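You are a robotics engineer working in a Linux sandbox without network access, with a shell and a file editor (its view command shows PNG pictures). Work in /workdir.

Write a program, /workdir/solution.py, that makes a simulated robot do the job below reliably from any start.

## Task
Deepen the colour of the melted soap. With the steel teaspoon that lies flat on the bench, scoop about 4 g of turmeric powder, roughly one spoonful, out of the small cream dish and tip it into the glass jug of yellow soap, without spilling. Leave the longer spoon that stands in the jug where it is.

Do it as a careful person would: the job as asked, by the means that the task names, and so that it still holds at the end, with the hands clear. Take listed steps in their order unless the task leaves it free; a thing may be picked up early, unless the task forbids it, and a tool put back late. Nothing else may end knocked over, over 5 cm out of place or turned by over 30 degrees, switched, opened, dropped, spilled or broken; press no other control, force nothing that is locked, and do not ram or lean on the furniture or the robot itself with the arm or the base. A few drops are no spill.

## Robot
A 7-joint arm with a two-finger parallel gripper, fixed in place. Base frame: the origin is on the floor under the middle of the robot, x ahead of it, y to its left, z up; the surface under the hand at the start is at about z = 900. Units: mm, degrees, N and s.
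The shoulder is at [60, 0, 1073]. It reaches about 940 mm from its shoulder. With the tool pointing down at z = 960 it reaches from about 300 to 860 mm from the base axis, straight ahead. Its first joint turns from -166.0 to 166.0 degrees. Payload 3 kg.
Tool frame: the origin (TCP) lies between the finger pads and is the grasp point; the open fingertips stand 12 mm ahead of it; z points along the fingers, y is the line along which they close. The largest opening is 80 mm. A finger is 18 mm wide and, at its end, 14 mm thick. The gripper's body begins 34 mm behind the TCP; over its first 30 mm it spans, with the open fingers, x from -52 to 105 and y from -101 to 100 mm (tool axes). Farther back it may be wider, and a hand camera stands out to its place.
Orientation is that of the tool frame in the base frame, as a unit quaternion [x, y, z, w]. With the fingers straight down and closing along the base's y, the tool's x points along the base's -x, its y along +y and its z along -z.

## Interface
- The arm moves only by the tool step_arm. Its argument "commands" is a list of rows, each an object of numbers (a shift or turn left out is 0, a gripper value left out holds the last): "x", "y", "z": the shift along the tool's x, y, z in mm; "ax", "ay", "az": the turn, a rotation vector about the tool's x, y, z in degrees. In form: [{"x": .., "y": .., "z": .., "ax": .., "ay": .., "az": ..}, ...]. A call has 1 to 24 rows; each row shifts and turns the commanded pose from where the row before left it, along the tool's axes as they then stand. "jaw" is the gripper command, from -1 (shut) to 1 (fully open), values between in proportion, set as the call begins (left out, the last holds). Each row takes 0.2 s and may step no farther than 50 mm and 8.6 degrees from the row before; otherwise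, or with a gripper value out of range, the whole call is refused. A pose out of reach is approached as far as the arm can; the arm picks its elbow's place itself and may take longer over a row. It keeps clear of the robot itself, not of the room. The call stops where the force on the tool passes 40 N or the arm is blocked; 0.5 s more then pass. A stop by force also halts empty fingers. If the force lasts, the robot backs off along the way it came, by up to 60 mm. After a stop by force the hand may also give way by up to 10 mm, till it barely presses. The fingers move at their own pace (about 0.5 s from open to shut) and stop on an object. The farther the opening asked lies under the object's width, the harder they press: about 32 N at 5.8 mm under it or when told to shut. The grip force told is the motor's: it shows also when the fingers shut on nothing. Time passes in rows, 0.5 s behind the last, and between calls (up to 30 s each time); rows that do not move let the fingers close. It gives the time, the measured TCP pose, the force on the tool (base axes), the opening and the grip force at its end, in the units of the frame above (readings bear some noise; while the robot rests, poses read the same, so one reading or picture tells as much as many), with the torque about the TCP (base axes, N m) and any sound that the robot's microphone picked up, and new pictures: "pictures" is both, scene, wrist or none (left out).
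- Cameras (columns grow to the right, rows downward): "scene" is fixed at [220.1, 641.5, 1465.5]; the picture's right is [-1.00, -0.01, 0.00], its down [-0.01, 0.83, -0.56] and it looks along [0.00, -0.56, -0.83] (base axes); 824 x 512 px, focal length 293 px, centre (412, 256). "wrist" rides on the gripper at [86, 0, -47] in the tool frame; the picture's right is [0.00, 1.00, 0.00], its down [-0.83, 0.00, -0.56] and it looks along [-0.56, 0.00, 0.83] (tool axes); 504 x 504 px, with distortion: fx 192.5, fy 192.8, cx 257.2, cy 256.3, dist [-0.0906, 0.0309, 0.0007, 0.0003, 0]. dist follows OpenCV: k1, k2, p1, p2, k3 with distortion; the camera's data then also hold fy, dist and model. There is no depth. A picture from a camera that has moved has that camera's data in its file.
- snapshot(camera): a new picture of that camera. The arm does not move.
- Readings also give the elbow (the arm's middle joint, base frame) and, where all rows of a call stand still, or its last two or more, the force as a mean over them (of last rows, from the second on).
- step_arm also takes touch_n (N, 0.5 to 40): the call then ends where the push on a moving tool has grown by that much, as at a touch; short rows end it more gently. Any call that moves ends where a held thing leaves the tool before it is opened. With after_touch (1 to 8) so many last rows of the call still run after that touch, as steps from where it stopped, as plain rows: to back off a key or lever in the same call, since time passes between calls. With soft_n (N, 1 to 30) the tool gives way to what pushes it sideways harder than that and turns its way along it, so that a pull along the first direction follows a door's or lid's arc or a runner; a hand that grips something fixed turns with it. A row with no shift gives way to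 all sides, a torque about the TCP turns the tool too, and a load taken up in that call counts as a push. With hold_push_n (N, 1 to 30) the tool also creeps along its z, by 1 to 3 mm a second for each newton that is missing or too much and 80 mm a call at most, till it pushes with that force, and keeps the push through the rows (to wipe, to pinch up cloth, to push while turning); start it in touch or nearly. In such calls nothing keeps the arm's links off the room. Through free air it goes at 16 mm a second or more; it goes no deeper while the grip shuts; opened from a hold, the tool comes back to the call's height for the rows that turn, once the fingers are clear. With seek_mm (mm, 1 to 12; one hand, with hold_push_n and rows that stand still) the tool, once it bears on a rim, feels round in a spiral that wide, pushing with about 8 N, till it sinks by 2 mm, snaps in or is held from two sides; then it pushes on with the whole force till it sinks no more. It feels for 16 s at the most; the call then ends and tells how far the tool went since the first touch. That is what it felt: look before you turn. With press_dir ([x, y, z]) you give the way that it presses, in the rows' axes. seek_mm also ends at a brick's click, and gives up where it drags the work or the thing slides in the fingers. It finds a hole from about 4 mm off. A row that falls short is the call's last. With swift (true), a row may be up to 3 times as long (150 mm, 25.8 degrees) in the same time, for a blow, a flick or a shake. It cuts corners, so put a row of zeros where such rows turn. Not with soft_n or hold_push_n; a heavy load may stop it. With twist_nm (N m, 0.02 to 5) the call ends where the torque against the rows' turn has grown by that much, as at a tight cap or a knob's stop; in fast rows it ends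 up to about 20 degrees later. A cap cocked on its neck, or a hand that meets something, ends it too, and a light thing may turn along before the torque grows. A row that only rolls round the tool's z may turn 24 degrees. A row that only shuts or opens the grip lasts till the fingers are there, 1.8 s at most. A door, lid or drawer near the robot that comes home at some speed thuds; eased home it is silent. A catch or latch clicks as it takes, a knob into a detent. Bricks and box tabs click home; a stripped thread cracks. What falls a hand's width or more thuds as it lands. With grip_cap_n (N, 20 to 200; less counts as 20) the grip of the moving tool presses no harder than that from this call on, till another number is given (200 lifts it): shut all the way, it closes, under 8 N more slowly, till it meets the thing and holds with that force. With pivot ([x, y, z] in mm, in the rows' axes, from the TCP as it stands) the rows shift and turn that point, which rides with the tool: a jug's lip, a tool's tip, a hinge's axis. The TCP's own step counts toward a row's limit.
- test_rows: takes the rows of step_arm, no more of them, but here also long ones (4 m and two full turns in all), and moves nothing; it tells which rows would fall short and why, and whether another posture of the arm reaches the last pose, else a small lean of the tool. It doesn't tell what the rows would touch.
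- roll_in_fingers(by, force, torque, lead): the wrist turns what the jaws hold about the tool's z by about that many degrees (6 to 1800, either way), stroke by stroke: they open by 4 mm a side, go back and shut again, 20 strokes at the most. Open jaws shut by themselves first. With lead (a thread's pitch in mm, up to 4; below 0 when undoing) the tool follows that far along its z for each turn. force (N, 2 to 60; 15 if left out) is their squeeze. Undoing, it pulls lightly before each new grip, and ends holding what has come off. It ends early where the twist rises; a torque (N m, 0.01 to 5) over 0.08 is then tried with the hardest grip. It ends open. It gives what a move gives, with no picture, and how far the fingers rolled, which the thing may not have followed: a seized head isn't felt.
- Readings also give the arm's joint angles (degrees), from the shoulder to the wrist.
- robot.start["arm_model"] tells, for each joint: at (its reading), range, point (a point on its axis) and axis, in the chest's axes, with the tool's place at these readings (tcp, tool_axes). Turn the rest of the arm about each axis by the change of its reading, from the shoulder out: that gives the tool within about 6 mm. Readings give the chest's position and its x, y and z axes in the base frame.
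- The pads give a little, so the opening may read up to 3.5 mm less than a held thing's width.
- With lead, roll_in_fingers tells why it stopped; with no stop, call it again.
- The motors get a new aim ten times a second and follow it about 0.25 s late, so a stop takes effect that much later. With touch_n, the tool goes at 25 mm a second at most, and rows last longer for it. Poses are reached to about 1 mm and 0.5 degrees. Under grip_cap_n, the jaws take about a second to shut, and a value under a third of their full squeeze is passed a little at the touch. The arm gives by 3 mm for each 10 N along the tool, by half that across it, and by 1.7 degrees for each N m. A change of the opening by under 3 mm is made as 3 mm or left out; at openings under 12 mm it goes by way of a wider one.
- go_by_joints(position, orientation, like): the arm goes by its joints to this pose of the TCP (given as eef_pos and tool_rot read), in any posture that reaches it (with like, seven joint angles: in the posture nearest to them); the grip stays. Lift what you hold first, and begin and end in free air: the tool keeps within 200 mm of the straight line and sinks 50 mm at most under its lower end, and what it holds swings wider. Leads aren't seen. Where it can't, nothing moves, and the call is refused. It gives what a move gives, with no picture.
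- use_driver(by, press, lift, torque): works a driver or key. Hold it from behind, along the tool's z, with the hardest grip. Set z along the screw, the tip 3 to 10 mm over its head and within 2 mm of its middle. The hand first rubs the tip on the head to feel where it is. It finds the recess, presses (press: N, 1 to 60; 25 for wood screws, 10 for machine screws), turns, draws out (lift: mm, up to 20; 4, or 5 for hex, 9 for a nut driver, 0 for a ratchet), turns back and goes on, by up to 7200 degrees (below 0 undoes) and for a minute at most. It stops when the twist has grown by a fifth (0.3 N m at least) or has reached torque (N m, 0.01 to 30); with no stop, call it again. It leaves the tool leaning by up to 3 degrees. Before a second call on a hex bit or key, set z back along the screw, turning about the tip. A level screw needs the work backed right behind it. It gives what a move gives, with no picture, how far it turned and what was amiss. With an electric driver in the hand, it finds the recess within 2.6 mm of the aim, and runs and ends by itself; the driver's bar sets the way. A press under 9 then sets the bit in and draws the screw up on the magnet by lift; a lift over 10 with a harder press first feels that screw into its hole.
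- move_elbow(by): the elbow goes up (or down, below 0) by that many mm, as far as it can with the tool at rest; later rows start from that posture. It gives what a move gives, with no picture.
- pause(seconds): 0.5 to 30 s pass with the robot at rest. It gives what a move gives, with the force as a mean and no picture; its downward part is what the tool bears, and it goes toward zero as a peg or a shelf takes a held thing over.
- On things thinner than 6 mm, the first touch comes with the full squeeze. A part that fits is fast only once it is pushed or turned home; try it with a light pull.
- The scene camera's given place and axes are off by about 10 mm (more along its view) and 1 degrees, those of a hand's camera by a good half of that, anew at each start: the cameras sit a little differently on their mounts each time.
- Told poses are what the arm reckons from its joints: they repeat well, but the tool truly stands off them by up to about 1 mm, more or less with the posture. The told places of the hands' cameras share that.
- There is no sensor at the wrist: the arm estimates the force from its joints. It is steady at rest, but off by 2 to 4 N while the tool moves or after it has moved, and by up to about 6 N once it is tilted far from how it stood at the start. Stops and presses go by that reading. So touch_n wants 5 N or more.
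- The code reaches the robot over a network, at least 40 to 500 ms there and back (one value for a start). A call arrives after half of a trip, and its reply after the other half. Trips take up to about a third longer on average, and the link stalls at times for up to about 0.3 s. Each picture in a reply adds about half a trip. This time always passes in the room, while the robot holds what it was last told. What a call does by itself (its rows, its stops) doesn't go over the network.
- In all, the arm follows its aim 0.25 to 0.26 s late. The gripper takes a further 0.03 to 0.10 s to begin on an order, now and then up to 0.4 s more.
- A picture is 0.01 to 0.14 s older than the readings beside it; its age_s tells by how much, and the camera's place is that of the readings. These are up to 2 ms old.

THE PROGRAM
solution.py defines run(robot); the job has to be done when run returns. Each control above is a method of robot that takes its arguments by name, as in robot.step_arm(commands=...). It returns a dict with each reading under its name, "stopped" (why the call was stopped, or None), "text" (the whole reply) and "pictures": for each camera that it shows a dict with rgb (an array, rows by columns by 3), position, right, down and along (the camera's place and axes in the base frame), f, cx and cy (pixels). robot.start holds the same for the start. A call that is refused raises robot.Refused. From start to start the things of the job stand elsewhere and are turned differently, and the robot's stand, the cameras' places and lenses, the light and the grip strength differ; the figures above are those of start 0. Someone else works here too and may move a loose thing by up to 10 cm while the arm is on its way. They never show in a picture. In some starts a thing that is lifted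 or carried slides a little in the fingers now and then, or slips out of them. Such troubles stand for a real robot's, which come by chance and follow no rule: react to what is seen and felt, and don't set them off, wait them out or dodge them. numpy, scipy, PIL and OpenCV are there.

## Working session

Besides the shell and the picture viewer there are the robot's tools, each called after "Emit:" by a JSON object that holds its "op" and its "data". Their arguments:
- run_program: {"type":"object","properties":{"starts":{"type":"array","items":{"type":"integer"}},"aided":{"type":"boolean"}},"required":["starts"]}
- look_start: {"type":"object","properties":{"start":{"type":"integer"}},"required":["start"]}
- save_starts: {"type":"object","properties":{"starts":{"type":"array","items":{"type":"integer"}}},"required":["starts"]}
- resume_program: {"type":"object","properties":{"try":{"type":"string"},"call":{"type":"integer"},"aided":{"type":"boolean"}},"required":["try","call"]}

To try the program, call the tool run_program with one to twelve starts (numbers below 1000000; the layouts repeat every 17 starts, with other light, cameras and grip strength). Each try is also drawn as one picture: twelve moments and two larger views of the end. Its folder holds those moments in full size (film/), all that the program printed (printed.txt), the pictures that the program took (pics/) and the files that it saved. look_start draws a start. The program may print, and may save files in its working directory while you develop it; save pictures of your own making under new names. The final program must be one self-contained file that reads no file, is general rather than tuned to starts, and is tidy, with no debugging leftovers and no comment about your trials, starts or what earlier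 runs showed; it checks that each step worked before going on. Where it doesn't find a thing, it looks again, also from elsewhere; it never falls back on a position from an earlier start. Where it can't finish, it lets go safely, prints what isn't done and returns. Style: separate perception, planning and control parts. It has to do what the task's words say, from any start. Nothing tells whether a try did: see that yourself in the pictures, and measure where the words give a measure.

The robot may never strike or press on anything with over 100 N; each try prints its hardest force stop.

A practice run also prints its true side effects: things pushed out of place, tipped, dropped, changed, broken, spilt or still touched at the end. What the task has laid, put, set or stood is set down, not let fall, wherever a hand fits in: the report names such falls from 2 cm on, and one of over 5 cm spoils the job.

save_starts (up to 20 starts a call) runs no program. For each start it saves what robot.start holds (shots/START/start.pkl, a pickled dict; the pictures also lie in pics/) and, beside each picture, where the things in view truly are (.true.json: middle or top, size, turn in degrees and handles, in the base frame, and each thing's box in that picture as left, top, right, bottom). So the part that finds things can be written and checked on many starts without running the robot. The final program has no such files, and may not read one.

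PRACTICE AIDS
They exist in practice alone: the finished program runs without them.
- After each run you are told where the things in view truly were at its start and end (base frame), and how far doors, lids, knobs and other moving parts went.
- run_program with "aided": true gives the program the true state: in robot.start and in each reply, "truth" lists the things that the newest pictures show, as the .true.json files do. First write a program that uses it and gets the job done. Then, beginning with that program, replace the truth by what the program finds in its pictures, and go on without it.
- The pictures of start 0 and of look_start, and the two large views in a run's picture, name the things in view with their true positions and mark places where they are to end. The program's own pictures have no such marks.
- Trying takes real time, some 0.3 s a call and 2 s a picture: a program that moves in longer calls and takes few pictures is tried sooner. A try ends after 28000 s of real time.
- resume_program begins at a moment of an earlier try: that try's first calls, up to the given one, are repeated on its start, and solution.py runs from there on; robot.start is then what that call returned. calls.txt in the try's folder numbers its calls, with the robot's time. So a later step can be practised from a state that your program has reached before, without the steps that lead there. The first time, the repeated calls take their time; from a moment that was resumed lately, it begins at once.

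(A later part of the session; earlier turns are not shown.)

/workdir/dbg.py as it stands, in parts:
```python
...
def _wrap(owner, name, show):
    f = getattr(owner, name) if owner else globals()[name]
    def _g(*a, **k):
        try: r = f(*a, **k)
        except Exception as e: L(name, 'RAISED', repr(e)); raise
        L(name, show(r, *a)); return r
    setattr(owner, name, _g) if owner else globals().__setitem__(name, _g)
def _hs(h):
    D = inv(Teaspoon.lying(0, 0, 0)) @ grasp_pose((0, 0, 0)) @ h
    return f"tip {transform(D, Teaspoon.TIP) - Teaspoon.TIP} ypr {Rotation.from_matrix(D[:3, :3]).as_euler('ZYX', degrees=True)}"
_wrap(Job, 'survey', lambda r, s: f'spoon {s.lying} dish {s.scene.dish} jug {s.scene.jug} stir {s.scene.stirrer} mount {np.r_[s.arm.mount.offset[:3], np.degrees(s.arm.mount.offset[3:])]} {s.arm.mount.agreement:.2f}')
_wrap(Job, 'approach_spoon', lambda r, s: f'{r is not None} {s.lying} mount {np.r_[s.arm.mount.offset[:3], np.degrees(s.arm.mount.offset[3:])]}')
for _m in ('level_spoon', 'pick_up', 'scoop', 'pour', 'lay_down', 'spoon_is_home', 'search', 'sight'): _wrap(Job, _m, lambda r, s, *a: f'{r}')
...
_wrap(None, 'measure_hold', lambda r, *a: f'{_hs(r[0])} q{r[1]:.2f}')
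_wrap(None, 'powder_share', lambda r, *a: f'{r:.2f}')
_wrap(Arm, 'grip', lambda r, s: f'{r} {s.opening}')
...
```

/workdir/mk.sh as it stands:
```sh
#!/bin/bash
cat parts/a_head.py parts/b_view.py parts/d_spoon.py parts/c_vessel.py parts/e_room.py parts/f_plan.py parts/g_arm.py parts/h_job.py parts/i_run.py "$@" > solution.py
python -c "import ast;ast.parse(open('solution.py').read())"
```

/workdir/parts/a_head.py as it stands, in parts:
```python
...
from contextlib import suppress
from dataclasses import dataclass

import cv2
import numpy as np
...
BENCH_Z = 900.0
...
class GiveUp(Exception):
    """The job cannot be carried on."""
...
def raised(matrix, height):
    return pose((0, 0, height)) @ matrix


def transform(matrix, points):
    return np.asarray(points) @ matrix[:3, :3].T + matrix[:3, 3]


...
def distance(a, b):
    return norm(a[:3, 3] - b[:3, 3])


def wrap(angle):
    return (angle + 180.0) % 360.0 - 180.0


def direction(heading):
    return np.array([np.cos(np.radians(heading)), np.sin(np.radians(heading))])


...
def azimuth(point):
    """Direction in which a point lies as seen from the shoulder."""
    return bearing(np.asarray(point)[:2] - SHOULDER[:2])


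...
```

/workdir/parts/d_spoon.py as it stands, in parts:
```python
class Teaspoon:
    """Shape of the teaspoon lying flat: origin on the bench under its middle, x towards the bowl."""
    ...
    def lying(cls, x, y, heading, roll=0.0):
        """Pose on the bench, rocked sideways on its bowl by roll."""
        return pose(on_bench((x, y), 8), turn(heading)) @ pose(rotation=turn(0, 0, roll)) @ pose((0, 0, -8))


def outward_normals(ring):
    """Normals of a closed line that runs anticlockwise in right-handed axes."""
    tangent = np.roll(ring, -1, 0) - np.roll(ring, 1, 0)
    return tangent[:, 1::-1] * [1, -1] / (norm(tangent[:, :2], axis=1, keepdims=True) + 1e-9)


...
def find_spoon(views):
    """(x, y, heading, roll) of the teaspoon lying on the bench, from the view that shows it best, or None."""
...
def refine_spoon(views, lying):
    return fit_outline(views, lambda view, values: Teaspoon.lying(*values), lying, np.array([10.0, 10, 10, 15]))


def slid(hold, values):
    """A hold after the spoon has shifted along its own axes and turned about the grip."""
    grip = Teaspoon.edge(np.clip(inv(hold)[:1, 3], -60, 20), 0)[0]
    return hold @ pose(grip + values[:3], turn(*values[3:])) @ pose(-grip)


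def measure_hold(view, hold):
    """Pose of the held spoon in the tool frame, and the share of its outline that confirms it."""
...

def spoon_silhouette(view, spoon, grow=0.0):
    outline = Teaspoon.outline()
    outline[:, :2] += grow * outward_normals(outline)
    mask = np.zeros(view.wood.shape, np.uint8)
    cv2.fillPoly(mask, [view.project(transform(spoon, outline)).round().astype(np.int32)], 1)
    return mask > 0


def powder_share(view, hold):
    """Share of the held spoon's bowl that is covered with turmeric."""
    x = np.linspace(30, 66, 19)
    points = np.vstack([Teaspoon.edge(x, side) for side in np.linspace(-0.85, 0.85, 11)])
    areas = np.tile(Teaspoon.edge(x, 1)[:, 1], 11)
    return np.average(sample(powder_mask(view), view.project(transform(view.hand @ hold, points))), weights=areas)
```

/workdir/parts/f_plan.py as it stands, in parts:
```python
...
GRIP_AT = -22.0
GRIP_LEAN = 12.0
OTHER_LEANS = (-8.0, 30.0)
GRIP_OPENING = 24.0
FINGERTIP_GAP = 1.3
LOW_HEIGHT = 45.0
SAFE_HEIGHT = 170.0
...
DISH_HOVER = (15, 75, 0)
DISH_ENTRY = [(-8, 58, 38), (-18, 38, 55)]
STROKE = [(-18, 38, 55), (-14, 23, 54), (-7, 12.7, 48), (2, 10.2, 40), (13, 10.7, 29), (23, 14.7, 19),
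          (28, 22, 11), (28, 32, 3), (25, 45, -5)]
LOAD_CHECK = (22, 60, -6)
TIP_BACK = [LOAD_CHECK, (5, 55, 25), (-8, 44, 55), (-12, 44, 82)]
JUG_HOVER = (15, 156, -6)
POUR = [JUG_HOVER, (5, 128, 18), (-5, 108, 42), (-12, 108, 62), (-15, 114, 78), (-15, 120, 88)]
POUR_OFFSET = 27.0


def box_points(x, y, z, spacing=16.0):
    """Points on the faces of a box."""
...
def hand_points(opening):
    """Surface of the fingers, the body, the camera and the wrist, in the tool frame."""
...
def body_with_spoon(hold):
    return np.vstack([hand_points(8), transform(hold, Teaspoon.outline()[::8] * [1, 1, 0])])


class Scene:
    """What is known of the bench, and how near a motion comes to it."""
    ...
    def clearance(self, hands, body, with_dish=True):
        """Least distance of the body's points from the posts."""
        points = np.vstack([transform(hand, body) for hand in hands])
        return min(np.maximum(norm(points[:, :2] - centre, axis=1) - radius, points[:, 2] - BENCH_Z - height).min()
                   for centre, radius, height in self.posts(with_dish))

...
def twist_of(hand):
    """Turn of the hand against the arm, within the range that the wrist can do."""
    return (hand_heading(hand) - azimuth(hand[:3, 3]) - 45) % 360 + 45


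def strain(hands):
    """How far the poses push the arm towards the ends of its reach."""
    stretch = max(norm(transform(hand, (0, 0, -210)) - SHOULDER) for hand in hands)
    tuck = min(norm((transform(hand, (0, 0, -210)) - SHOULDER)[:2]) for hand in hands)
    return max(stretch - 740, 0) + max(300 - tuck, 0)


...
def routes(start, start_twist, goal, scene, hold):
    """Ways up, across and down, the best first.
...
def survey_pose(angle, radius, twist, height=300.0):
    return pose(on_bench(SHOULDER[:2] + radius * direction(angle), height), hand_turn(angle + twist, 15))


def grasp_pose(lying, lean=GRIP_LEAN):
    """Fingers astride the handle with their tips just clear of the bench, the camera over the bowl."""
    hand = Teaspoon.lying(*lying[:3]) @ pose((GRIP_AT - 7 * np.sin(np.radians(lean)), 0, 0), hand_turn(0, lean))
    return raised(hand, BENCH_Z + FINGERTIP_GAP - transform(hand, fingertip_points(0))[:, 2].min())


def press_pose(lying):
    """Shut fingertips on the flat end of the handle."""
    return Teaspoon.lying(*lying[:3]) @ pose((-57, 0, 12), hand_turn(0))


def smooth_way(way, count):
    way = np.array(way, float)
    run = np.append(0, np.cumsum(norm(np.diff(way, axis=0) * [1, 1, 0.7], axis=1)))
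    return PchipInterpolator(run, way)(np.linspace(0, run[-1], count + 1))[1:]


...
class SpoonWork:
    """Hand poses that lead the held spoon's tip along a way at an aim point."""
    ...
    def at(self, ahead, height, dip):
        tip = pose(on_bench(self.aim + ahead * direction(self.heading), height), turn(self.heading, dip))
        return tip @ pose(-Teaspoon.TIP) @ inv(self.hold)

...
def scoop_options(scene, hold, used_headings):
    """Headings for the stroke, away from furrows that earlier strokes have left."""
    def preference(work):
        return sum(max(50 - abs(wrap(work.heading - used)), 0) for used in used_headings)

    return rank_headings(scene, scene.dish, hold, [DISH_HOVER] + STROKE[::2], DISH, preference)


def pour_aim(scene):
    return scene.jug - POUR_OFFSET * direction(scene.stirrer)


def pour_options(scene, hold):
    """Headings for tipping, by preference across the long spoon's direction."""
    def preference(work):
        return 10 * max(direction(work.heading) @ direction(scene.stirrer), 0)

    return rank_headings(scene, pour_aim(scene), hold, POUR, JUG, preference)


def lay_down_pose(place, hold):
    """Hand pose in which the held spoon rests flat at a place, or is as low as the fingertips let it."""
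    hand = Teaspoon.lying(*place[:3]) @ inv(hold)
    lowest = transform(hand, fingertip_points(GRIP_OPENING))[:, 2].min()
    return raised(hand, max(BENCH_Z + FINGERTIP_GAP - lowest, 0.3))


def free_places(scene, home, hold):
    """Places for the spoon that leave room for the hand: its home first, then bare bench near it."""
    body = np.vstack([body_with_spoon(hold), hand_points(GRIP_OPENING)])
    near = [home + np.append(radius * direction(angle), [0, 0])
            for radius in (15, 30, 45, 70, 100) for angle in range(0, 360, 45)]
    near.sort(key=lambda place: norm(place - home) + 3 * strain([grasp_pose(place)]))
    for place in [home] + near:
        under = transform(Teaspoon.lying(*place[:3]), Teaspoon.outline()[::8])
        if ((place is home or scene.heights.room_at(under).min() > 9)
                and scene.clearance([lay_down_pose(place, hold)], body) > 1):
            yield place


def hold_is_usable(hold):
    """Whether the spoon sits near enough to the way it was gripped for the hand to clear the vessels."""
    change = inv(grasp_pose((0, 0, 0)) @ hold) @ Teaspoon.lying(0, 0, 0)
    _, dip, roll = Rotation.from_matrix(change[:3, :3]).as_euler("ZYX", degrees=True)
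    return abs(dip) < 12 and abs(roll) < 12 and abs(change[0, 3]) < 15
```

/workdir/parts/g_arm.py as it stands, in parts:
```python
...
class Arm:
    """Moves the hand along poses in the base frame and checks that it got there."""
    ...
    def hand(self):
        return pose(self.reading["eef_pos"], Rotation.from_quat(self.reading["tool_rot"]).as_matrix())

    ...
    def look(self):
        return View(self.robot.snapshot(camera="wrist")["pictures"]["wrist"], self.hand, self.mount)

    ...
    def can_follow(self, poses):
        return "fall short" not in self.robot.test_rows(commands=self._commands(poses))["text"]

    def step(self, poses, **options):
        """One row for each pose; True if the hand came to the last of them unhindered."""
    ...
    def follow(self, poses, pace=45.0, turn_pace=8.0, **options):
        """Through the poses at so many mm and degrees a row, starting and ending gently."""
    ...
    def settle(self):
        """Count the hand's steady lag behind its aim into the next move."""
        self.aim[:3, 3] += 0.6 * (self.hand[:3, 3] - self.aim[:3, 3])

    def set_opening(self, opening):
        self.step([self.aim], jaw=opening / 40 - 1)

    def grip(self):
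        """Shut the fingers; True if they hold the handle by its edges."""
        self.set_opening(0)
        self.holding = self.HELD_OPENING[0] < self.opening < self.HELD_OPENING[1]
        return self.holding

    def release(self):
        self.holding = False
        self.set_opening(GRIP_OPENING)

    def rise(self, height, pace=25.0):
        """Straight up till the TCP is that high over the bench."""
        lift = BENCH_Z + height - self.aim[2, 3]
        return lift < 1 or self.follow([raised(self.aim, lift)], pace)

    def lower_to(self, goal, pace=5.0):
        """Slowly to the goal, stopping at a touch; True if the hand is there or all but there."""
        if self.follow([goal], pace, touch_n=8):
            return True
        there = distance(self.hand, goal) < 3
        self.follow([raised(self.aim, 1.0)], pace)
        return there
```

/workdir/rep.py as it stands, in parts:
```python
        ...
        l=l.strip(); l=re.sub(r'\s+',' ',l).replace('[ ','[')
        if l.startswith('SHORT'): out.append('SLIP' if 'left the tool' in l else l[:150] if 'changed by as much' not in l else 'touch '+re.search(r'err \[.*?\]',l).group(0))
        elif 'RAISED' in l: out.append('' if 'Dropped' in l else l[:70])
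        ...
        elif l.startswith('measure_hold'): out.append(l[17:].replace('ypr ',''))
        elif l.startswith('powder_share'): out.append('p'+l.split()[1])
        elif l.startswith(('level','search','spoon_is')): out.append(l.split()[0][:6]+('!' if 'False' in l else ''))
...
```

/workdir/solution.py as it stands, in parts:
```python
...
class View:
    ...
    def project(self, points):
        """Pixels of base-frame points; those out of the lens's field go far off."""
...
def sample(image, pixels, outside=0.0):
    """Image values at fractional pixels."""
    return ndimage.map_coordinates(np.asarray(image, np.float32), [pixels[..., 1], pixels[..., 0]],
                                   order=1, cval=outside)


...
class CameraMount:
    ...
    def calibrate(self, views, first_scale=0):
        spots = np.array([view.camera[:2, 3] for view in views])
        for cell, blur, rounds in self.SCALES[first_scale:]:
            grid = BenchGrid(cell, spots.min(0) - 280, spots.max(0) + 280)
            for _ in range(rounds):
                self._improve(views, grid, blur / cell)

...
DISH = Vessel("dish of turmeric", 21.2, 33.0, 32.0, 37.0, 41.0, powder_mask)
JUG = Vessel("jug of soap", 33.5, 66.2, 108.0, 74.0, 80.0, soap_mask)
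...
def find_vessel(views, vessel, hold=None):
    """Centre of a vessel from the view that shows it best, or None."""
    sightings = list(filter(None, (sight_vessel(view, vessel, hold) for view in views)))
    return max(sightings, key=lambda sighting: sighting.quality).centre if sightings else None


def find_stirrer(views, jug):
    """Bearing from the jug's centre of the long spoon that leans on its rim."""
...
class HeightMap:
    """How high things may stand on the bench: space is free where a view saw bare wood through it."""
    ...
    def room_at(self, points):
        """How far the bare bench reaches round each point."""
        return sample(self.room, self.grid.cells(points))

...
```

```bash
cd /workdir && python - <<'EOF'
p='parts/d_spoon.py'; s=open(p).read()
s=s.replace('''def spoon_silhouette(''','''def follow_slide(view, hold):
    """The hold, brought up to date if the spoon has clearly slid; this works against any background."""
    outline = Teaspoon.outline()
    slides = np.mgrid[-8:4.1:0.5, -2:10.1:0.5].reshape(2, -1).T
    holds = [slid(hold, np.array([along, 0, 0, 0, dip, 0])) for along, dip in slides]
    pixels = view.project([transform(view.hand @ trial, outline) for trial in holds])
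    across = 1.2 * np.array([outward_normals(ring) for ring in pixels])
    steps = [sample(channel, pixels + across) - sample(channel, pixels - across)
             for channel in np.moveaxis(np.log(view.rgb + 20), -1, 0)]
    contrast = np.minimum(norm(steps, axis=0), 0.35)[:, outline[:, 0] > 5].mean(1)
    along, dip = slides[contrast.argmax()]
    return holds[contrast.argmax()] if contrast.max() > 0.27 and (dip >= 2 or along <= -2.5) else hold


def spoon_silhouette(''')
open(p,'w').write(s)

p='parts/f_plan.py'; s=open(p).read()
s=s.replace('''GRIP_LEAN = 12.0
OTHER_LEANS = (-8.0, 30.0)
''','''GRIP_LEANS = (12.0, -8.0, 30.0)
''').replace("def grasp_pose(lying, lean=GRIP_LEAN):","def grasp_pose(lying, lean=GRIP_LEANS[0]):")
s=s.replace('''(-7, 12.7, 48), (2, 10.2, 40), (13, 10.7, 29), (23, 14.7, 19),''','''(-7, 13.2, 48), (2, 10.7, 40), (13, 11.2, 29), (23, 15.2, 19),''')
old=s[s.index("def free_places"):s.index("def hold_is_usable")]
s=s.replace(old,'''def free_places(scene, home, hold, for_good):
    """Places for the spoon near its home that leave room for the hand, the nearest and easiest first.

    A place that is not for good only serves to take the spoon anew, so there it may be turned further.
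    """
    def cost(place):
        grasp = grasp_pose(place)
        awkward = abs(twist_of(grasp) - np.clip(twist_of(grasp), 65, 370))
        return norm(place - home) + awkward * (2 if for_good else 5) + 3 * strain([grasp]) * (place[0] != home[0])

    body = np.vstack([body_with_spoon(hold), hand_points(GRIP_OPENING)])
    shifts = [np.zeros(2)] + [radius * direction(angle) for radius in (15, 30, 42, 70, 100) for angle in range(10, 360, 45)]
    turns = (0, -15, 15) if for_good else (0, -15, 15, -45, 45)
    for place in sorted((home + [*shift, angle, 0] for shift in shifts for angle in turns), key=cost):
        under = transform(Teaspoon.lying(*place[:3]), Teaspoon.outline()[::8])
        bare = np.array_equal(place, home) or scene.heights.room_at(under).min() > 9
        if bare and scene.clearance([lay_down_pose(place, hold)], body) > 1:
            yield place


''')
open(p,'w').write(s)

p='parts/g_arm.py'; s=open(p).read()
old=s[s.index("    def lower_to"):]
s=s.replace(old,'''    def lower_to(self, goal, pace=5.0, leeway=3.0):
        """Slowly to the goal, stopping at a touch; True if the hand is there or all but there."""
        if self.follow([goal], pace, touch_n=8):
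            return True
        there = distance(self.hand, goal) < leeway
        self.follow([raised(self.aim, 1.0)], pace)
        return there

''')
open(p,'w').write(s)
EOF
cat > parts/h_job.py <<'EOF'

class Job:
    """The steps of the job, each checked before the next."""
    # Places to look from: azimuth, distance from the shoulder, twist, height.
    STATIONS = [(15, 540, 180), (50, 540, 180), (85, 540, 180), (60, 520, 275, 240)]
    FURTHER_STATIONS = [(60, 700, 230, 260), (100, 560, 270), (50, 380, 250), (-20, 540, 180),
                        (-55, 540, 180), (125, 540, 180)]
    LEVEL_ROLL = 8.0
    FULL_SHARE = 0.75
    EMPTY_SHARE = 0.04

    def __init__(self, robot):
        self.arm = Arm(robot)
        self.scene = self.lying = self.home = self.place = self.hold = None
        self.touched = self.loaded = self.poured = self.returned = False
        self.views, self.furrows, self.remarks = [], [], []

    # Getting about

    def reach(self, poses, *paces, **options):
        """Move through the poses; False if the arm fell short of them."""
        arrived = self.arm.follow(poses, *paces, **options)
        if self.arm.reading["stopped"]:
            raise GiveUp("the arm met something on its way")
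        self.arm.settle()
        return arrived

    def move(self, poses, *paces):
        if not self.reach(poses, *paces):
            raise GiveUp("the arm fell short")

    def travel(self, goal, then=(), paces=(), stay_up=False):
        """Go to the goal, or over it, by the best route from which the arm can also go on through then."""
        for _ in range(3):
            options = routes(self.arm.aim, self.arm.twist, goal, self.scene, self.hold if self.arm.holding else None)
            poses = next((poses for poses in options
                          if self.arm.can_follow(poses[:-1:4] + [goal, *then, poses[-2]])), None)
            if poses is None:
                break
            if self.reach(poses[:-1] if stay_up else poses, *paces):
                return True
        return False

    # Looking round

    def look_from(self, station):
        """The view from a station, as a list that is empty if the arm cannot get there."""
        return [self.arm.look()] if self.travel(survey_pose(*station)) else []

    def survey(self):
        """Calibrate the hand camera and find the teaspoon, the dish and the jug."""
        views = self.views = [view for station in self.STATIONS for view in self.look_from(station)]
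        for station in self.FURTHER_STATIONS + [None]:
            self.arm.mount.calibrate(views)
            found = {"teaspoon": find_spoon(views), DISH.name: find_vessel(views, DISH), JUG.name: find_vessel(views, JUG)}
            missing = [name for name, place in found.items() if place is None]
            if not missing:
                break
            if station is None:
                raise GiveUp("I could not find the " + " or the ".join(missing))
            views += self.look_from(station)
        self.lying, dish, jug = found.values()
        self.scene = Scene(dish, jug, find_stirrer(views, jug), HeightMap(views))

    def search(self, name, find):
        """Look for a thing from higher up, then from the stations, the nearest first."""
        self.arm.rise(SAFE_HEIGHT + 50)
        place = find([self.arm.look()])
        here = azimuth(self.arm.hand[:3, 3])
        for station in sorted(self.STATIONS + self.FURTHER_STATIONS, key=lambda station: abs(station[0] - here)):
            if place is None:
                place = find(self.look_from(station))
        if place is None:
            raise GiveUp(f"I could not find the {name} again")
        return place

    # Taking the teaspoon

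    def hover_over_spoon(self, leans):
        """Come high over the handle; returns the first of the leans at which the hand can grip it."""
        for lean in leans:
            grasp = grasp_pose(self.lying, lean)
            if (self.scene.clearance([grasp], hand_points(GRIP_OPENING)) > 1
                    and self.travel(raised(grasp, 30), [grasp], stay_up=True)):
                return lean
        raise GiveUp("the hand cannot get at the teaspoon")

    def spoon_lies_there(self, view, leeway):
        """Find the spoon anew; True if it is within so many mm and degrees of where it was thought to be."""
        expected, self.lying = self.lying, find_spoon([view])
        if self.lying is None:
            self.lying = self.search("teaspoon", find_spoon)
            return False
        return lie_alike(self.lying, expected, leeway, leeway)

    def approach_spoon(self, leans):
        """Bring the open fingers just over the handle, looking twice on the way; returns the grasp."""
        for _ in range(6):
            lean = self.hover_over_spoon(leans)
            far = self.arm.look()
            if not self.spoon_lies_there(far, 25):
                continue
            self.reach([raised(grasp_pose(self.lying, lean), 30)], 30, touch_n=15)
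            near = self.arm.look()
            if self.spoon_lies_there(near, 6):
                self.arm.mount.calibrate(self.views + [far, near], first_scale=2)
                self.lying, _ = refine_spoon([far, near], self.lying)
                return grasp_pose(self.lying, lean)
        raise GiveUp("the teaspoon does not stay in its place")

    def level_spoon(self):
        """A light touch on the handle's flat end makes a spoon that lies rocked over lie level."""
        press = press_pose(self.lying)
        if self.reach([raised(press, 30)], 20):
            self.arm.set_opening(0)
            self.reach([raised(press, 10)], 10)
            self.arm.lower_to(press, 1.5)
            self.reach([raised(self.arm.aim, 5)], 1.5)
            self.arm.rise(LOW_HEIGHT)
            self.arm.release()

    def pick_up(self):
        """Grip the handle and lift it; after two misses at one lean of the hand, the next lean comes first."""
        self.arm.release()
        for misses in range(6):
            for presses in range(3):
                grasp = self.approach_spoon(np.roll(GRIP_LEANS, -(misses // 2)))
                if not self.touched:
                    self.home = self.place = self.lying
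                if abs(self.lying[3]) < self.LEVEL_ROLL or presses == 2:
                    break
                self.level_spoon()
            if self.arm.lower_to(grasp) and self.arm.grip():
                self.hold, self.touched = inv(grasp) @ Teaspoon.lying(*self.lying[:3]), True
                self.arm.rise(50, 12)
                return
            self.arm.release()
        raise GiveUp("I could not pick up the teaspoon")

    # Scooping and tipping

    def go_to_work(self, options, hover, way, paces=()):
        """Hover at the best of the options along whose way the arm can go."""
        for work in options:
            if self.travel(work.at(*hover), work.along(way), paces):
                return work
        raise GiveUp("the arm cannot work there")

    def sight(self, vessel, view):
        """Centre of a vessel under the hand, if need be from higher up or by a search."""
        def find(views):
            return find_vessel(views, vessel, self.hold)

        centre = find([view])
        if centre is None:
            hover = self.arm.aim.copy()
            self.reach([raised(hover, 70)], 20)
            centre = find([self.arm.look()])
            if centre is None:
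                return self.search(vessel.name, find)
            if norm(centre - transform(hover @ self.hold, Teaspoon.BOWL)[:2]) < 45:
                self.reach([hover], 20)
        return centre

    def check_hold(self, view):
        """Measure how the empty spoon sits in the fingers; True if the view shows that clearly."""
        hold, confirmed = measure_hold(view, self.hold)
        if confirmed > 0.7:
            self.hold = hold
        return confirmed > 0.7

    def hover_over_dish(self):
        """Come over the dish and measure where it stands; returns the heading for the stroke."""
        for _ in range(5):
            work = self.go_to_work(scoop_options(self.scene, self.hold, self.furrows), DISH_HOVER, STROKE[::2])
            view = self.arm.look()
            measured = self.check_hold(view)
            self.scene.dish = self.sight(DISH, view)
            if norm(self.scene.dish - work.aim) < 10 and distance(self.arm.hand, view.hand) < 5:
                if not measured or not hold_is_usable(self.hold):
                    raise BadHold
                return work.heading
        raise GiveUp("the dish does not stay in its place")

    def scoop(self):
        """Draw the spoon through the powder; a load that does not fill it goes back into the dish."""
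        for _ in range(4):
            heading = self.hover_over_dish()
            self.move(SpoonWork(self.scene.dish, heading, self.hold).along(DISH_ENTRY), 15)
            self.hold = follow_slide(self.arm.look(), self.hold)
            work = SpoonWork(self.scene.dish, heading, self.hold)
            if distance(self.arm.aim, work.at(*STROKE[0])) > 2:
                self.move([work.at(*STROKE[0])], 10)
            self.furrows.append(heading)
            self.loaded = True
            finished = self.arm.step(work.along(smooth_way(STROKE, 24)))
            if not finished:
                self.move([raised(self.arm.aim, 35)], 5)
            self.move([work.at(*LOAD_CHECK)], 8)
            if finished and powder_share(self.arm.look(), self.hold) > self.FULL_SHARE:
                return
            self.tip_out(work, TIP_BACK)
        raise GiveUp("I could not get a spoonful out of the dish")

    def tip_out(self, work, way):
        """Tip the spoon along a way, shake it gently at its steepest and level it again."""
        self.move(work.along(smooth_way(way, 20)), 12, 5)
        self.loaded = False
        steepest = work.at(*way[-1])
        self.arm.step([raised(steepest, 6), steepest, raised(steepest, 6), steepest, steepest])
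        self.move(work.along(way[::-1]), 20)

    def hover_over_jug(self):
        for _ in range(5):
            work = self.go_to_work(pour_options(self.scene, self.hold), JUG_HOVER, POUR[1:], GENTLE_PACES)
            view = self.arm.look()
            self.scene.jug = self.sight(JUG, view)
            if norm(pour_aim(self.scene) - work.aim) < 12 and distance(self.arm.hand, view.hand) < 5:
                return SpoonWork(pour_aim(self.scene), work.heading, self.hold)
        raise GiveUp("the jug does not stay in its place")

    def pour(self):
        self.move([raised(self.arm.aim, JUG_HOVER[1] - LOAD_CHECK[1])], 20)
        work = self.hover_over_jug()
        self.poured = True
        for _ in range(3):
            self.tip_out(work, POUR)
            view = self.arm.look()
            self.check_hold(view)
            if powder_share(view, self.hold) < self.EMPTY_SHARE:
                return
        self.remarks.append("a little turmeric clings to the teaspoon")

    # Putting the teaspoon back

    def lay_down(self, for_good=True):
        """Set the spoon down at the first place from which it could also be taken again."""
        for self.place in islice(free_places(self.scene, self.home, self.hold, for_good), 30):
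            rest = lay_down_pose(self.place, self.hold)
            if self.travel(raised(rest, 30), [rest, grasp_pose(self.place)]):
                self.check_hold(self.arm.look())
                if self.arm.lower_to(lay_down_pose(self.place, self.hold), leeway=10):
                    self.arm.release()
                    self.arm.rise(120)
                    return
        raise GiveUp("the hand cannot get at the teaspoon's place")

    def spoon_is_home(self):
        self.lying = self.search("teaspoon", find_spoon)
        return lie_alike(self.lying, self.place, 8, 10) or lie_alike(self.lying, self.home, 30, 20)

    # The whole job

    def use_spoon(self):
        """Pick the spoon up, do what is still to do with it and lay it down."""
        self.pick_up()
        if not self.poured and hold_is_usable(self.hold):
            with suppress(BadHold):
                self.scoop()
                self.pour()
        self.lay_down(for_good=self.poured)

    def carry_out(self):
        self.survey()
        for _ in range(10):
            try:
                self.use_spoon()
            except Dropped:
                if self.loaded:
                    self.remarks.append("the teaspoon slipped while it was full, so turmeric may be spilt")
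                self.loaded, self.place = False, self.home
            if self.spoon_is_home() and self.poured:
                self.returned = True
                return
        raise GiveUp("the teaspoon does not stay in the fingers")

    def withdraw(self):
        """Leave things safe: turmeric back in the dish, the spoon on the bench, the hand clear."""
        failures = (GiveUp, Dropped, self.arm.robot.Refused)
        with suppress(*failures):
            if self.arm.holding and self.loaded:
                options = scoop_options(self.scene, self.hold, [])
                self.tip_out(self.go_to_work(options, LOAD_CHECK, TIP_BACK, GENTLE_PACES), TIP_BACK)
        with suppress(*failures):
            if self.arm.holding:
                self.lay_down()
        with suppress(*failures):
            if self.arm.holding:
                self.arm.lower_to(raised(self.arm.aim, BENCH_Z + 15 - self.arm.aim[2, 3]))
                self.arm.release()
        with suppress(*failures):
            self.arm.rise(SAFE_HEIGHT + 50)

EOF
python - <<'EOF'
p='/workdir/parts/f_plan.py'; s=open(p).read()
s=s.replace("POUR_OFFSET = 27.0\n","POUR_OFFSET = 27.0\n# With a full spoon: mm and degrees a row.\nGENTLE_PACES = (28, 5)\n")
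s=s.replace('''def hold_is_usable(''','''def lie_alike(first, second, shift, angle):
    return norm(first[:2] - second[:2]) < shift and abs(wrap(first[2] - second[2])) < angle


def hold_is_usable(''')
open(p,'w').write(s)
p='/workdir/parts/a_head.py'; s=open(p).read()
s=s.replace("from dataclasses import dataclass\n","from dataclasses import dataclass\nfrom itertools import islice\n")
open(p,'w').write(s)
p='/workdir/dbg.py'; s=open(p).read()
s=s.replace("lambda r, s: f'{r is not None} {s.lying} mount","lambda r, s, *a: f'{r is not None} {s.lying} mount")
s=s.replace("_wrap(None, 'powder_share'","_wrap(None, 'follow_slide', lambda r, v, h: 'same' if r is h else _hs(r))\n_wrap(None, 'powder_share'")
open(p,'w').write(s)
p='/workdir/rep.py'; s=open(p).read()
s=s.replace("        elif l.startswith('powder_share')","        elif l.startswith('follow_slide'): out.append('' if 'same' in l else 'SLID'+l[16:])\n        elif l.startswith('lay_down'): out.append('lay')\n        elif l.startswith('powder_share')")
s=s.replace("else l[:150] if","else l[:75] if")
open(p,'w').write(s)
EOF
cd /workdir; ./mk.sh dbg.py; python -m pyflakes solution.py 2>/dev/null | head
```

```text
(no output)
```

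```bash
cd /workdir && ls && cat mk.sh && wc -l parts/* && cat parts/h_job.py
```

```text
base.py
cams.py
cfg.py
clear.py
dbg.py
dev.py
dv.py
e1.py
e2.py
e3.py
e4.py
exp_scoop.py
g.py
g2.py
harness.py
lay.py
m1.py
mk.sh
mont.py
parts
pics
pp.py
rep.py
runs
sh2.py
shots
shots.py
solution.py
start0
summ.py
t1.py
t10.py
t11.py
t12.py
t13.py
t14.py
t15.py
t16.py
t17.py
t18.py
t19.py
t2.py
t20.py
t21.py
t22.py
t3.py
t4.py
t5.py
t6.py
t7.py
t8.py
t9.py
tile.py
v
weights.txt
#!/bin/bash
cat parts/a_head.py parts/b_view.py parts/d_spoon.py parts/c_vessel.py parts/e_room.py parts/f_plan.py parts/g_arm.py parts/h_job.py parts/i_run.py "$@" > solution.py
python -c "import ast;ast.parse(open('solution.py').read())"
  100 parts/a_head.py
  174 parts/b_view.py
  108 parts/c_vessel.py
  174 parts/d_spoon.py
   45 parts/e_room.py
  253 parts/f_plan.py
   97 parts/g_arm.py
  293 parts/h_job.py
   14 parts/i_run.py
 1258 total

class Job:
    """The steps of the job, each checked before the next."""
    # Places to look from: azimuth, distance from the shoulder, twist, height.
    STATIONS = [(15, 540, 180), (50, 540, 180), (85, 540, 180), (60, 520, 275, 240)]
    FURTHER_STATIONS = [(60, 700, 230, 260), (100, 560, 270), (50, 380, 250), (-20, 540, 180),
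                        (-55, 540, 180), (125, 540, 180)]
    LEVEL_ROLL = 8.0
    FULL_SHARE = 0.75
    EMPTY_SHARE = 0.04

    def __init__(self, robot):
        self.arm = Arm(robot)
        self.scene = self.lying = self.home = self.place = self.hold = None
        self.touched = self.loaded = self.poured = self.returned = False
        self.views, self.furrows, self.remarks = [], [], []

    # Getting about

    def reach(self, poses, *paces, **options):
        """Move through the poses; False if the arm fell short of them."""
        arrived = self.arm.follow(poses, *paces, **options)
        if self.arm.reading["stopped"]:
            raise GiveUp("the arm met something on its way")
        self.arm.settle()
        return arrived

    def move(self, poses, *paces):
        if not self.reach(poses, *paces):
            raise GiveUp("the arm fell short")

    def travel(self, goal, then=(), paces=(), stay_up=False):
        """Go to the goal, or over it, by the best route from which the arm can also go on through then."""
        for _ in range(3):
            options = routes(self.arm.aim, self.arm.twist, goal, self.scene, self.hold if self.arm.holding else None)
            poses = next((poses for poses in options
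                          if self.arm.can_follow(poses[:-1:4] + [goal, *then, poses[-2]])), None)
            if poses is None:
                break
            if self.reach(poses[:-1] if stay_up else poses, *paces):
                return True
        return False

    # Looking round

    def look_from(self, station):
        """The view from a station, as a list that is empty if the arm cannot get there."""
        return [self.arm.look()] if self.travel(survey_pose(*station)) else []

    def survey(self):
        """Calibrate the hand camera and find the teaspoon, the dish and the jug."""
        views = self.views = [view for station in self.STATIONS for view in self.look_from(station)]
        for station in self.FURTHER_STATIONS + [None]:
            self.arm.mount.calibrate(views)
            found = {"teaspoon": find_spoon(views), DISH.name: find_vessel(views, DISH), JUG.name: find_vessel(views, JUG)}
            missing = [name for name, place in found.items() if place is None]
            if not missing:
                break
            if station is None:
                raise GiveUp("I could not find the " + " or the ".join(missing))
            views += self.look_from(station)
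        self.lying, dish, jug = found.values()
        self.scene = Scene(dish, jug, find_stirrer(views, jug), HeightMap(views))

    def search(self, name, find):
        """Look for a thing from higher up, then from the stations, the nearest first."""
        self.arm.rise(SAFE_HEIGHT + 50)
        place = find([self.arm.look()])
        here = azimuth(self.arm.hand[:3, 3])
        for station in sorted(self.STATIONS + self.FURTHER_STATIONS, key=lambda station: abs(station[0] - here)):
            if place is None:
                place = find(self.look_from(station))
        if place is None:
            raise GiveUp(f"I could not find the {name} again")
        return place

    # Taking the teaspoon

    def hover_over_spoon(self, leans):
        """Come high over the handle; returns the first of the leans at which the hand can grip it."""
        for lean in leans:
            grasp = grasp_pose(self.lying, lean)
            if (self.scene.clearance([grasp], hand_points(GRIP_OPENING)) > 1
                    and self.travel(raised(grasp, 30), [grasp], stay_up=True)):
                return lean
        raise GiveUp("the hand cannot get at the teaspoon")

    def spoon_lies_there(self, view, leeway):
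        """Find the spoon anew; True if it is within so many mm and degrees of where it was thought to be."""
        expected, self.lying = self.lying, find_spoon([view])
        if self.lying is None:
            self.lying = self.search("teaspoon", find_spoon)
            return False
        return lie_alike(self.lying, expected, leeway, leeway)

    def approach_spoon(self, leans):
        """Bring the open fingers just over the handle, looking twice on the way; returns the grasp."""
        for _ in range(6):
            lean = self.hover_over_spoon(leans)
            far = self.arm.look()
            if not self.spoon_lies_there(far, 25):
                continue
            self.reach([raised(grasp_pose(self.lying, lean), 30)], 30, touch_n=15)
            near = self.arm.look()
            if self.spoon_lies_there(near, 6):
                self.arm.mount.calibrate(self.views + [far, near], first_scale=2)
                self.lying, _ = refine_spoon([far, near], self.lying)
                return grasp_pose(self.lying, lean)
        raise GiveUp("the teaspoon does not stay in its place")

    def level_spoon(self):
        """A light touch on the handle's flat end makes a spoon that lies rocked over lie level."""
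        press = press_pose(self.lying)
        if self.reach([raised(press, 30)], 20):
            self.arm.set_opening(0)
            self.reach([raised(press, 10)], 10)
            self.arm.lower_to(press, 1.5)
            self.reach([raised(self.arm.aim, 5)], 1.5)
            self.arm.rise(LOW_HEIGHT)
            self.arm.release()

    def pick_up(self):
        """Grip the handle and lift it; after two misses at one lean of the hand, the next lean comes first."""
        self.arm.release()
        for misses in range(6):
            for presses in range(3):
                grasp = self.approach_spoon(np.roll(GRIP_LEANS, -(misses // 2)))
                if not self.touched:
                    self.home = self.place = self.lying
                if abs(self.lying[3]) < self.LEVEL_ROLL or presses == 2:
                    break
                self.level_spoon()
            if self.arm.lower_to(grasp) and self.arm.grip():
                self.hold, self.touched = inv(grasp) @ Teaspoon.lying(*self.lying[:3]), True
                self.arm.rise(50, 12)
                return
            self.arm.release()
        raise GiveUp("I could not pick up the teaspoon")

    # Scooping and tipping

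    def go_to_work(self, options, hover, way, paces=()):
        """Hover at the best of the options along whose way the arm can go."""
        for work in options:
            if self.travel(work.at(*hover), work.along(way), paces):
                return work
        raise GiveUp("the arm cannot work there")

    def sight(self, vessel, view):
        """Centre of a vessel under the hand, if need be from higher up or by a search."""
        def find(views):
            return find_vessel(views, vessel, self.hold)

        centre = find([view])
        if centre is None:
            hover = self.arm.aim.copy()
            self.reach([raised(hover, 70)], 20)
            centre = find([self.arm.look()])
            if centre is None:
                return self.search(vessel.name, find)
            if norm(centre - transform(hover @ self.hold, Teaspoon.BOWL)[:2]) < 45:
                self.reach([hover], 20)
        return centre

    def check_hold(self, view):
        """Measure how the empty spoon sits in the fingers; True if the view shows that clearly."""
        hold, confirmed = measure_hold(view, self.hold)
        if confirmed > 0.7:
            self.hold = hold
        return confirmed > 0.7

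    def hover_over_dish(self):
        """Come over the dish and measure where it stands; returns the heading for the stroke."""
        for _ in range(5):
            work = self.go_to_work(scoop_options(self.scene, self.hold, self.furrows), DISH_HOVER, STROKE[::2])
            view = self.arm.look()
            measured = self.check_hold(view)
            self.scene.dish = self.sight(DISH, view)
            if norm(self.scene.dish - work.aim) < 10 and distance(self.arm.hand, view.hand) < 5:
                if not measured or not hold_is_usable(self.hold):
                    raise BadHold
                return work.heading
        raise GiveUp("the dish does not stay in its place")

    def scoop(self):
        """Draw the spoon through the powder; a load that does not fill it goes back into the dish."""
        for _ in range(4):
            heading = self.hover_over_dish()
            self.move(SpoonWork(self.scene.dish, heading, self.hold).along(DISH_ENTRY), 15)
            self.hold = follow_slide(self.arm.look(), self.hold)
            work = SpoonWork(self.scene.dish, heading, self.hold)
            if distance(self.arm.aim, work.at(*STROKE[0])) > 2:
                self.move([work.at(*STROKE[0])], 10)
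            self.furrows.append(heading)
            self.loaded = True
            finished = self.arm.step(work.along(smooth_way(STROKE, 24)))
            if not finished:
                self.move([raised(self.arm.aim, 35)], 5)
            self.move([work.at(*LOAD_CHECK)], 8)
            if finished and powder_share(self.arm.look(), self.hold) > self.FULL_SHARE:
                return
            self.tip_out(work, TIP_BACK)
        raise GiveUp("I could not get a spoonful out of the dish")

    def tip_out(self, work, way):
        """Tip the spoon along a way, shake it gently at its steepest and level it again."""
        self.move(work.along(smooth_way(way, 20)), 12, 5)
        self.loaded = False
        steepest = work.at(*way[-1])
        self.arm.step([raised(steepest, 6), steepest, raised(steepest, 6), steepest, steepest])
        self.move(work.along(way[::-1]), 20)

    def hover_over_jug(self):
        for _ in range(5):
            work = self.go_to_work(pour_options(self.scene, self.hold), JUG_HOVER, POUR[1:], GENTLE_PACES)
            view = self.arm.look()
            self.scene.jug = self.sight(JUG, view)
            if norm(pour_aim(self.scene) - work.aim) < 12 and distance(self.arm.hand, view.hand) < 5:
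                return SpoonWork(pour_aim(self.scene), work.heading, self.hold)
        raise GiveUp("the jug does not stay in its place")

    def pour(self):
        self.move([raised(self.arm.aim, JUG_HOVER[1] - LOAD_CHECK[1])], 20)
        work = self.hover_over_jug()
        self.poured = True
        for _ in range(3):
            self.tip_out(work, POUR)
            view = self.arm.look()
            self.check_hold(view)
            if powder_share(view, self.hold) < self.EMPTY_SHARE:
                return
        self.remarks.append("a little turmeric clings to the teaspoon")

    # Putting the teaspoon back

    def lay_down(self, for_good=True):
        """Set the spoon down at the first place from which it could also be taken again."""
        for self.place in islice(free_places(self.scene, self.home, self.hold, for_good), 30):
            rest = lay_down_pose(self.place, self.hold)
            if self.travel(raised(rest, 30), [rest, grasp_pose(self.place)]):
                self.check_hold(self.arm.look())
                if self.arm.lower_to(lay_down_pose(self.place, self.hold), leeway=10):
                    self.arm.release()
                    self.arm.rise(120)
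                    return
        raise GiveUp("the hand cannot get at the teaspoon's place")

    def spoon_is_home(self):
        self.lying = self.search("teaspoon", find_spoon)
        return lie_alike(self.lying, self.place, 8, 10) or lie_alike(self.lying, self.home, 30, 20)

    # The whole job

    def use_spoon(self):
        """Pick the spoon up, do what is still to do with it and lay it down."""
        self.pick_up()
        if not self.poured and hold_is_usable(self.hold):
            with suppress(BadHold):
                self.scoop()
                self.pour()
        self.lay_down(for_good=self.poured)

    def carry_out(self):
        self.survey()
        for _ in range(10):
            try:
                self.use_spoon()
            except Dropped:
                if self.loaded:
                    self.remarks.append("the teaspoon slipped while it was full, so turmeric may be spilt")
                self.loaded, self.place = False, self.home
            if self.spoon_is_home() and self.poured:
                self.returned = True
                return
        raise GiveUp("the teaspoon does not stay in the fingers")

    def withdraw(self):
        """Leave things safe: turmeric back in the dish, the spoon on the bench, the hand clear."""
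        failures = (GiveUp, Dropped, self.arm.robot.Refused)
        with suppress(*failures):
            if self.arm.holding and self.loaded:
                options = scoop_options(self.scene, self.hold, [])
                self.tip_out(self.go_to_work(options, LOAD_CHECK, TIP_BACK, GENTLE_PACES), TIP_BACK)
        with suppress(*failures):
            if self.arm.holding:
                self.lay_down()
        with suppress(*failures):
            if self.arm.holding:
                self.arm.lower_to(raised(self.arm.aim, BENCH_Z + 15 - self.arm.aim[2, 3]))
                self.arm.release()
        with suppress(*failures):
            self.arm.rise(SAFE_HEIGHT + 50)
```

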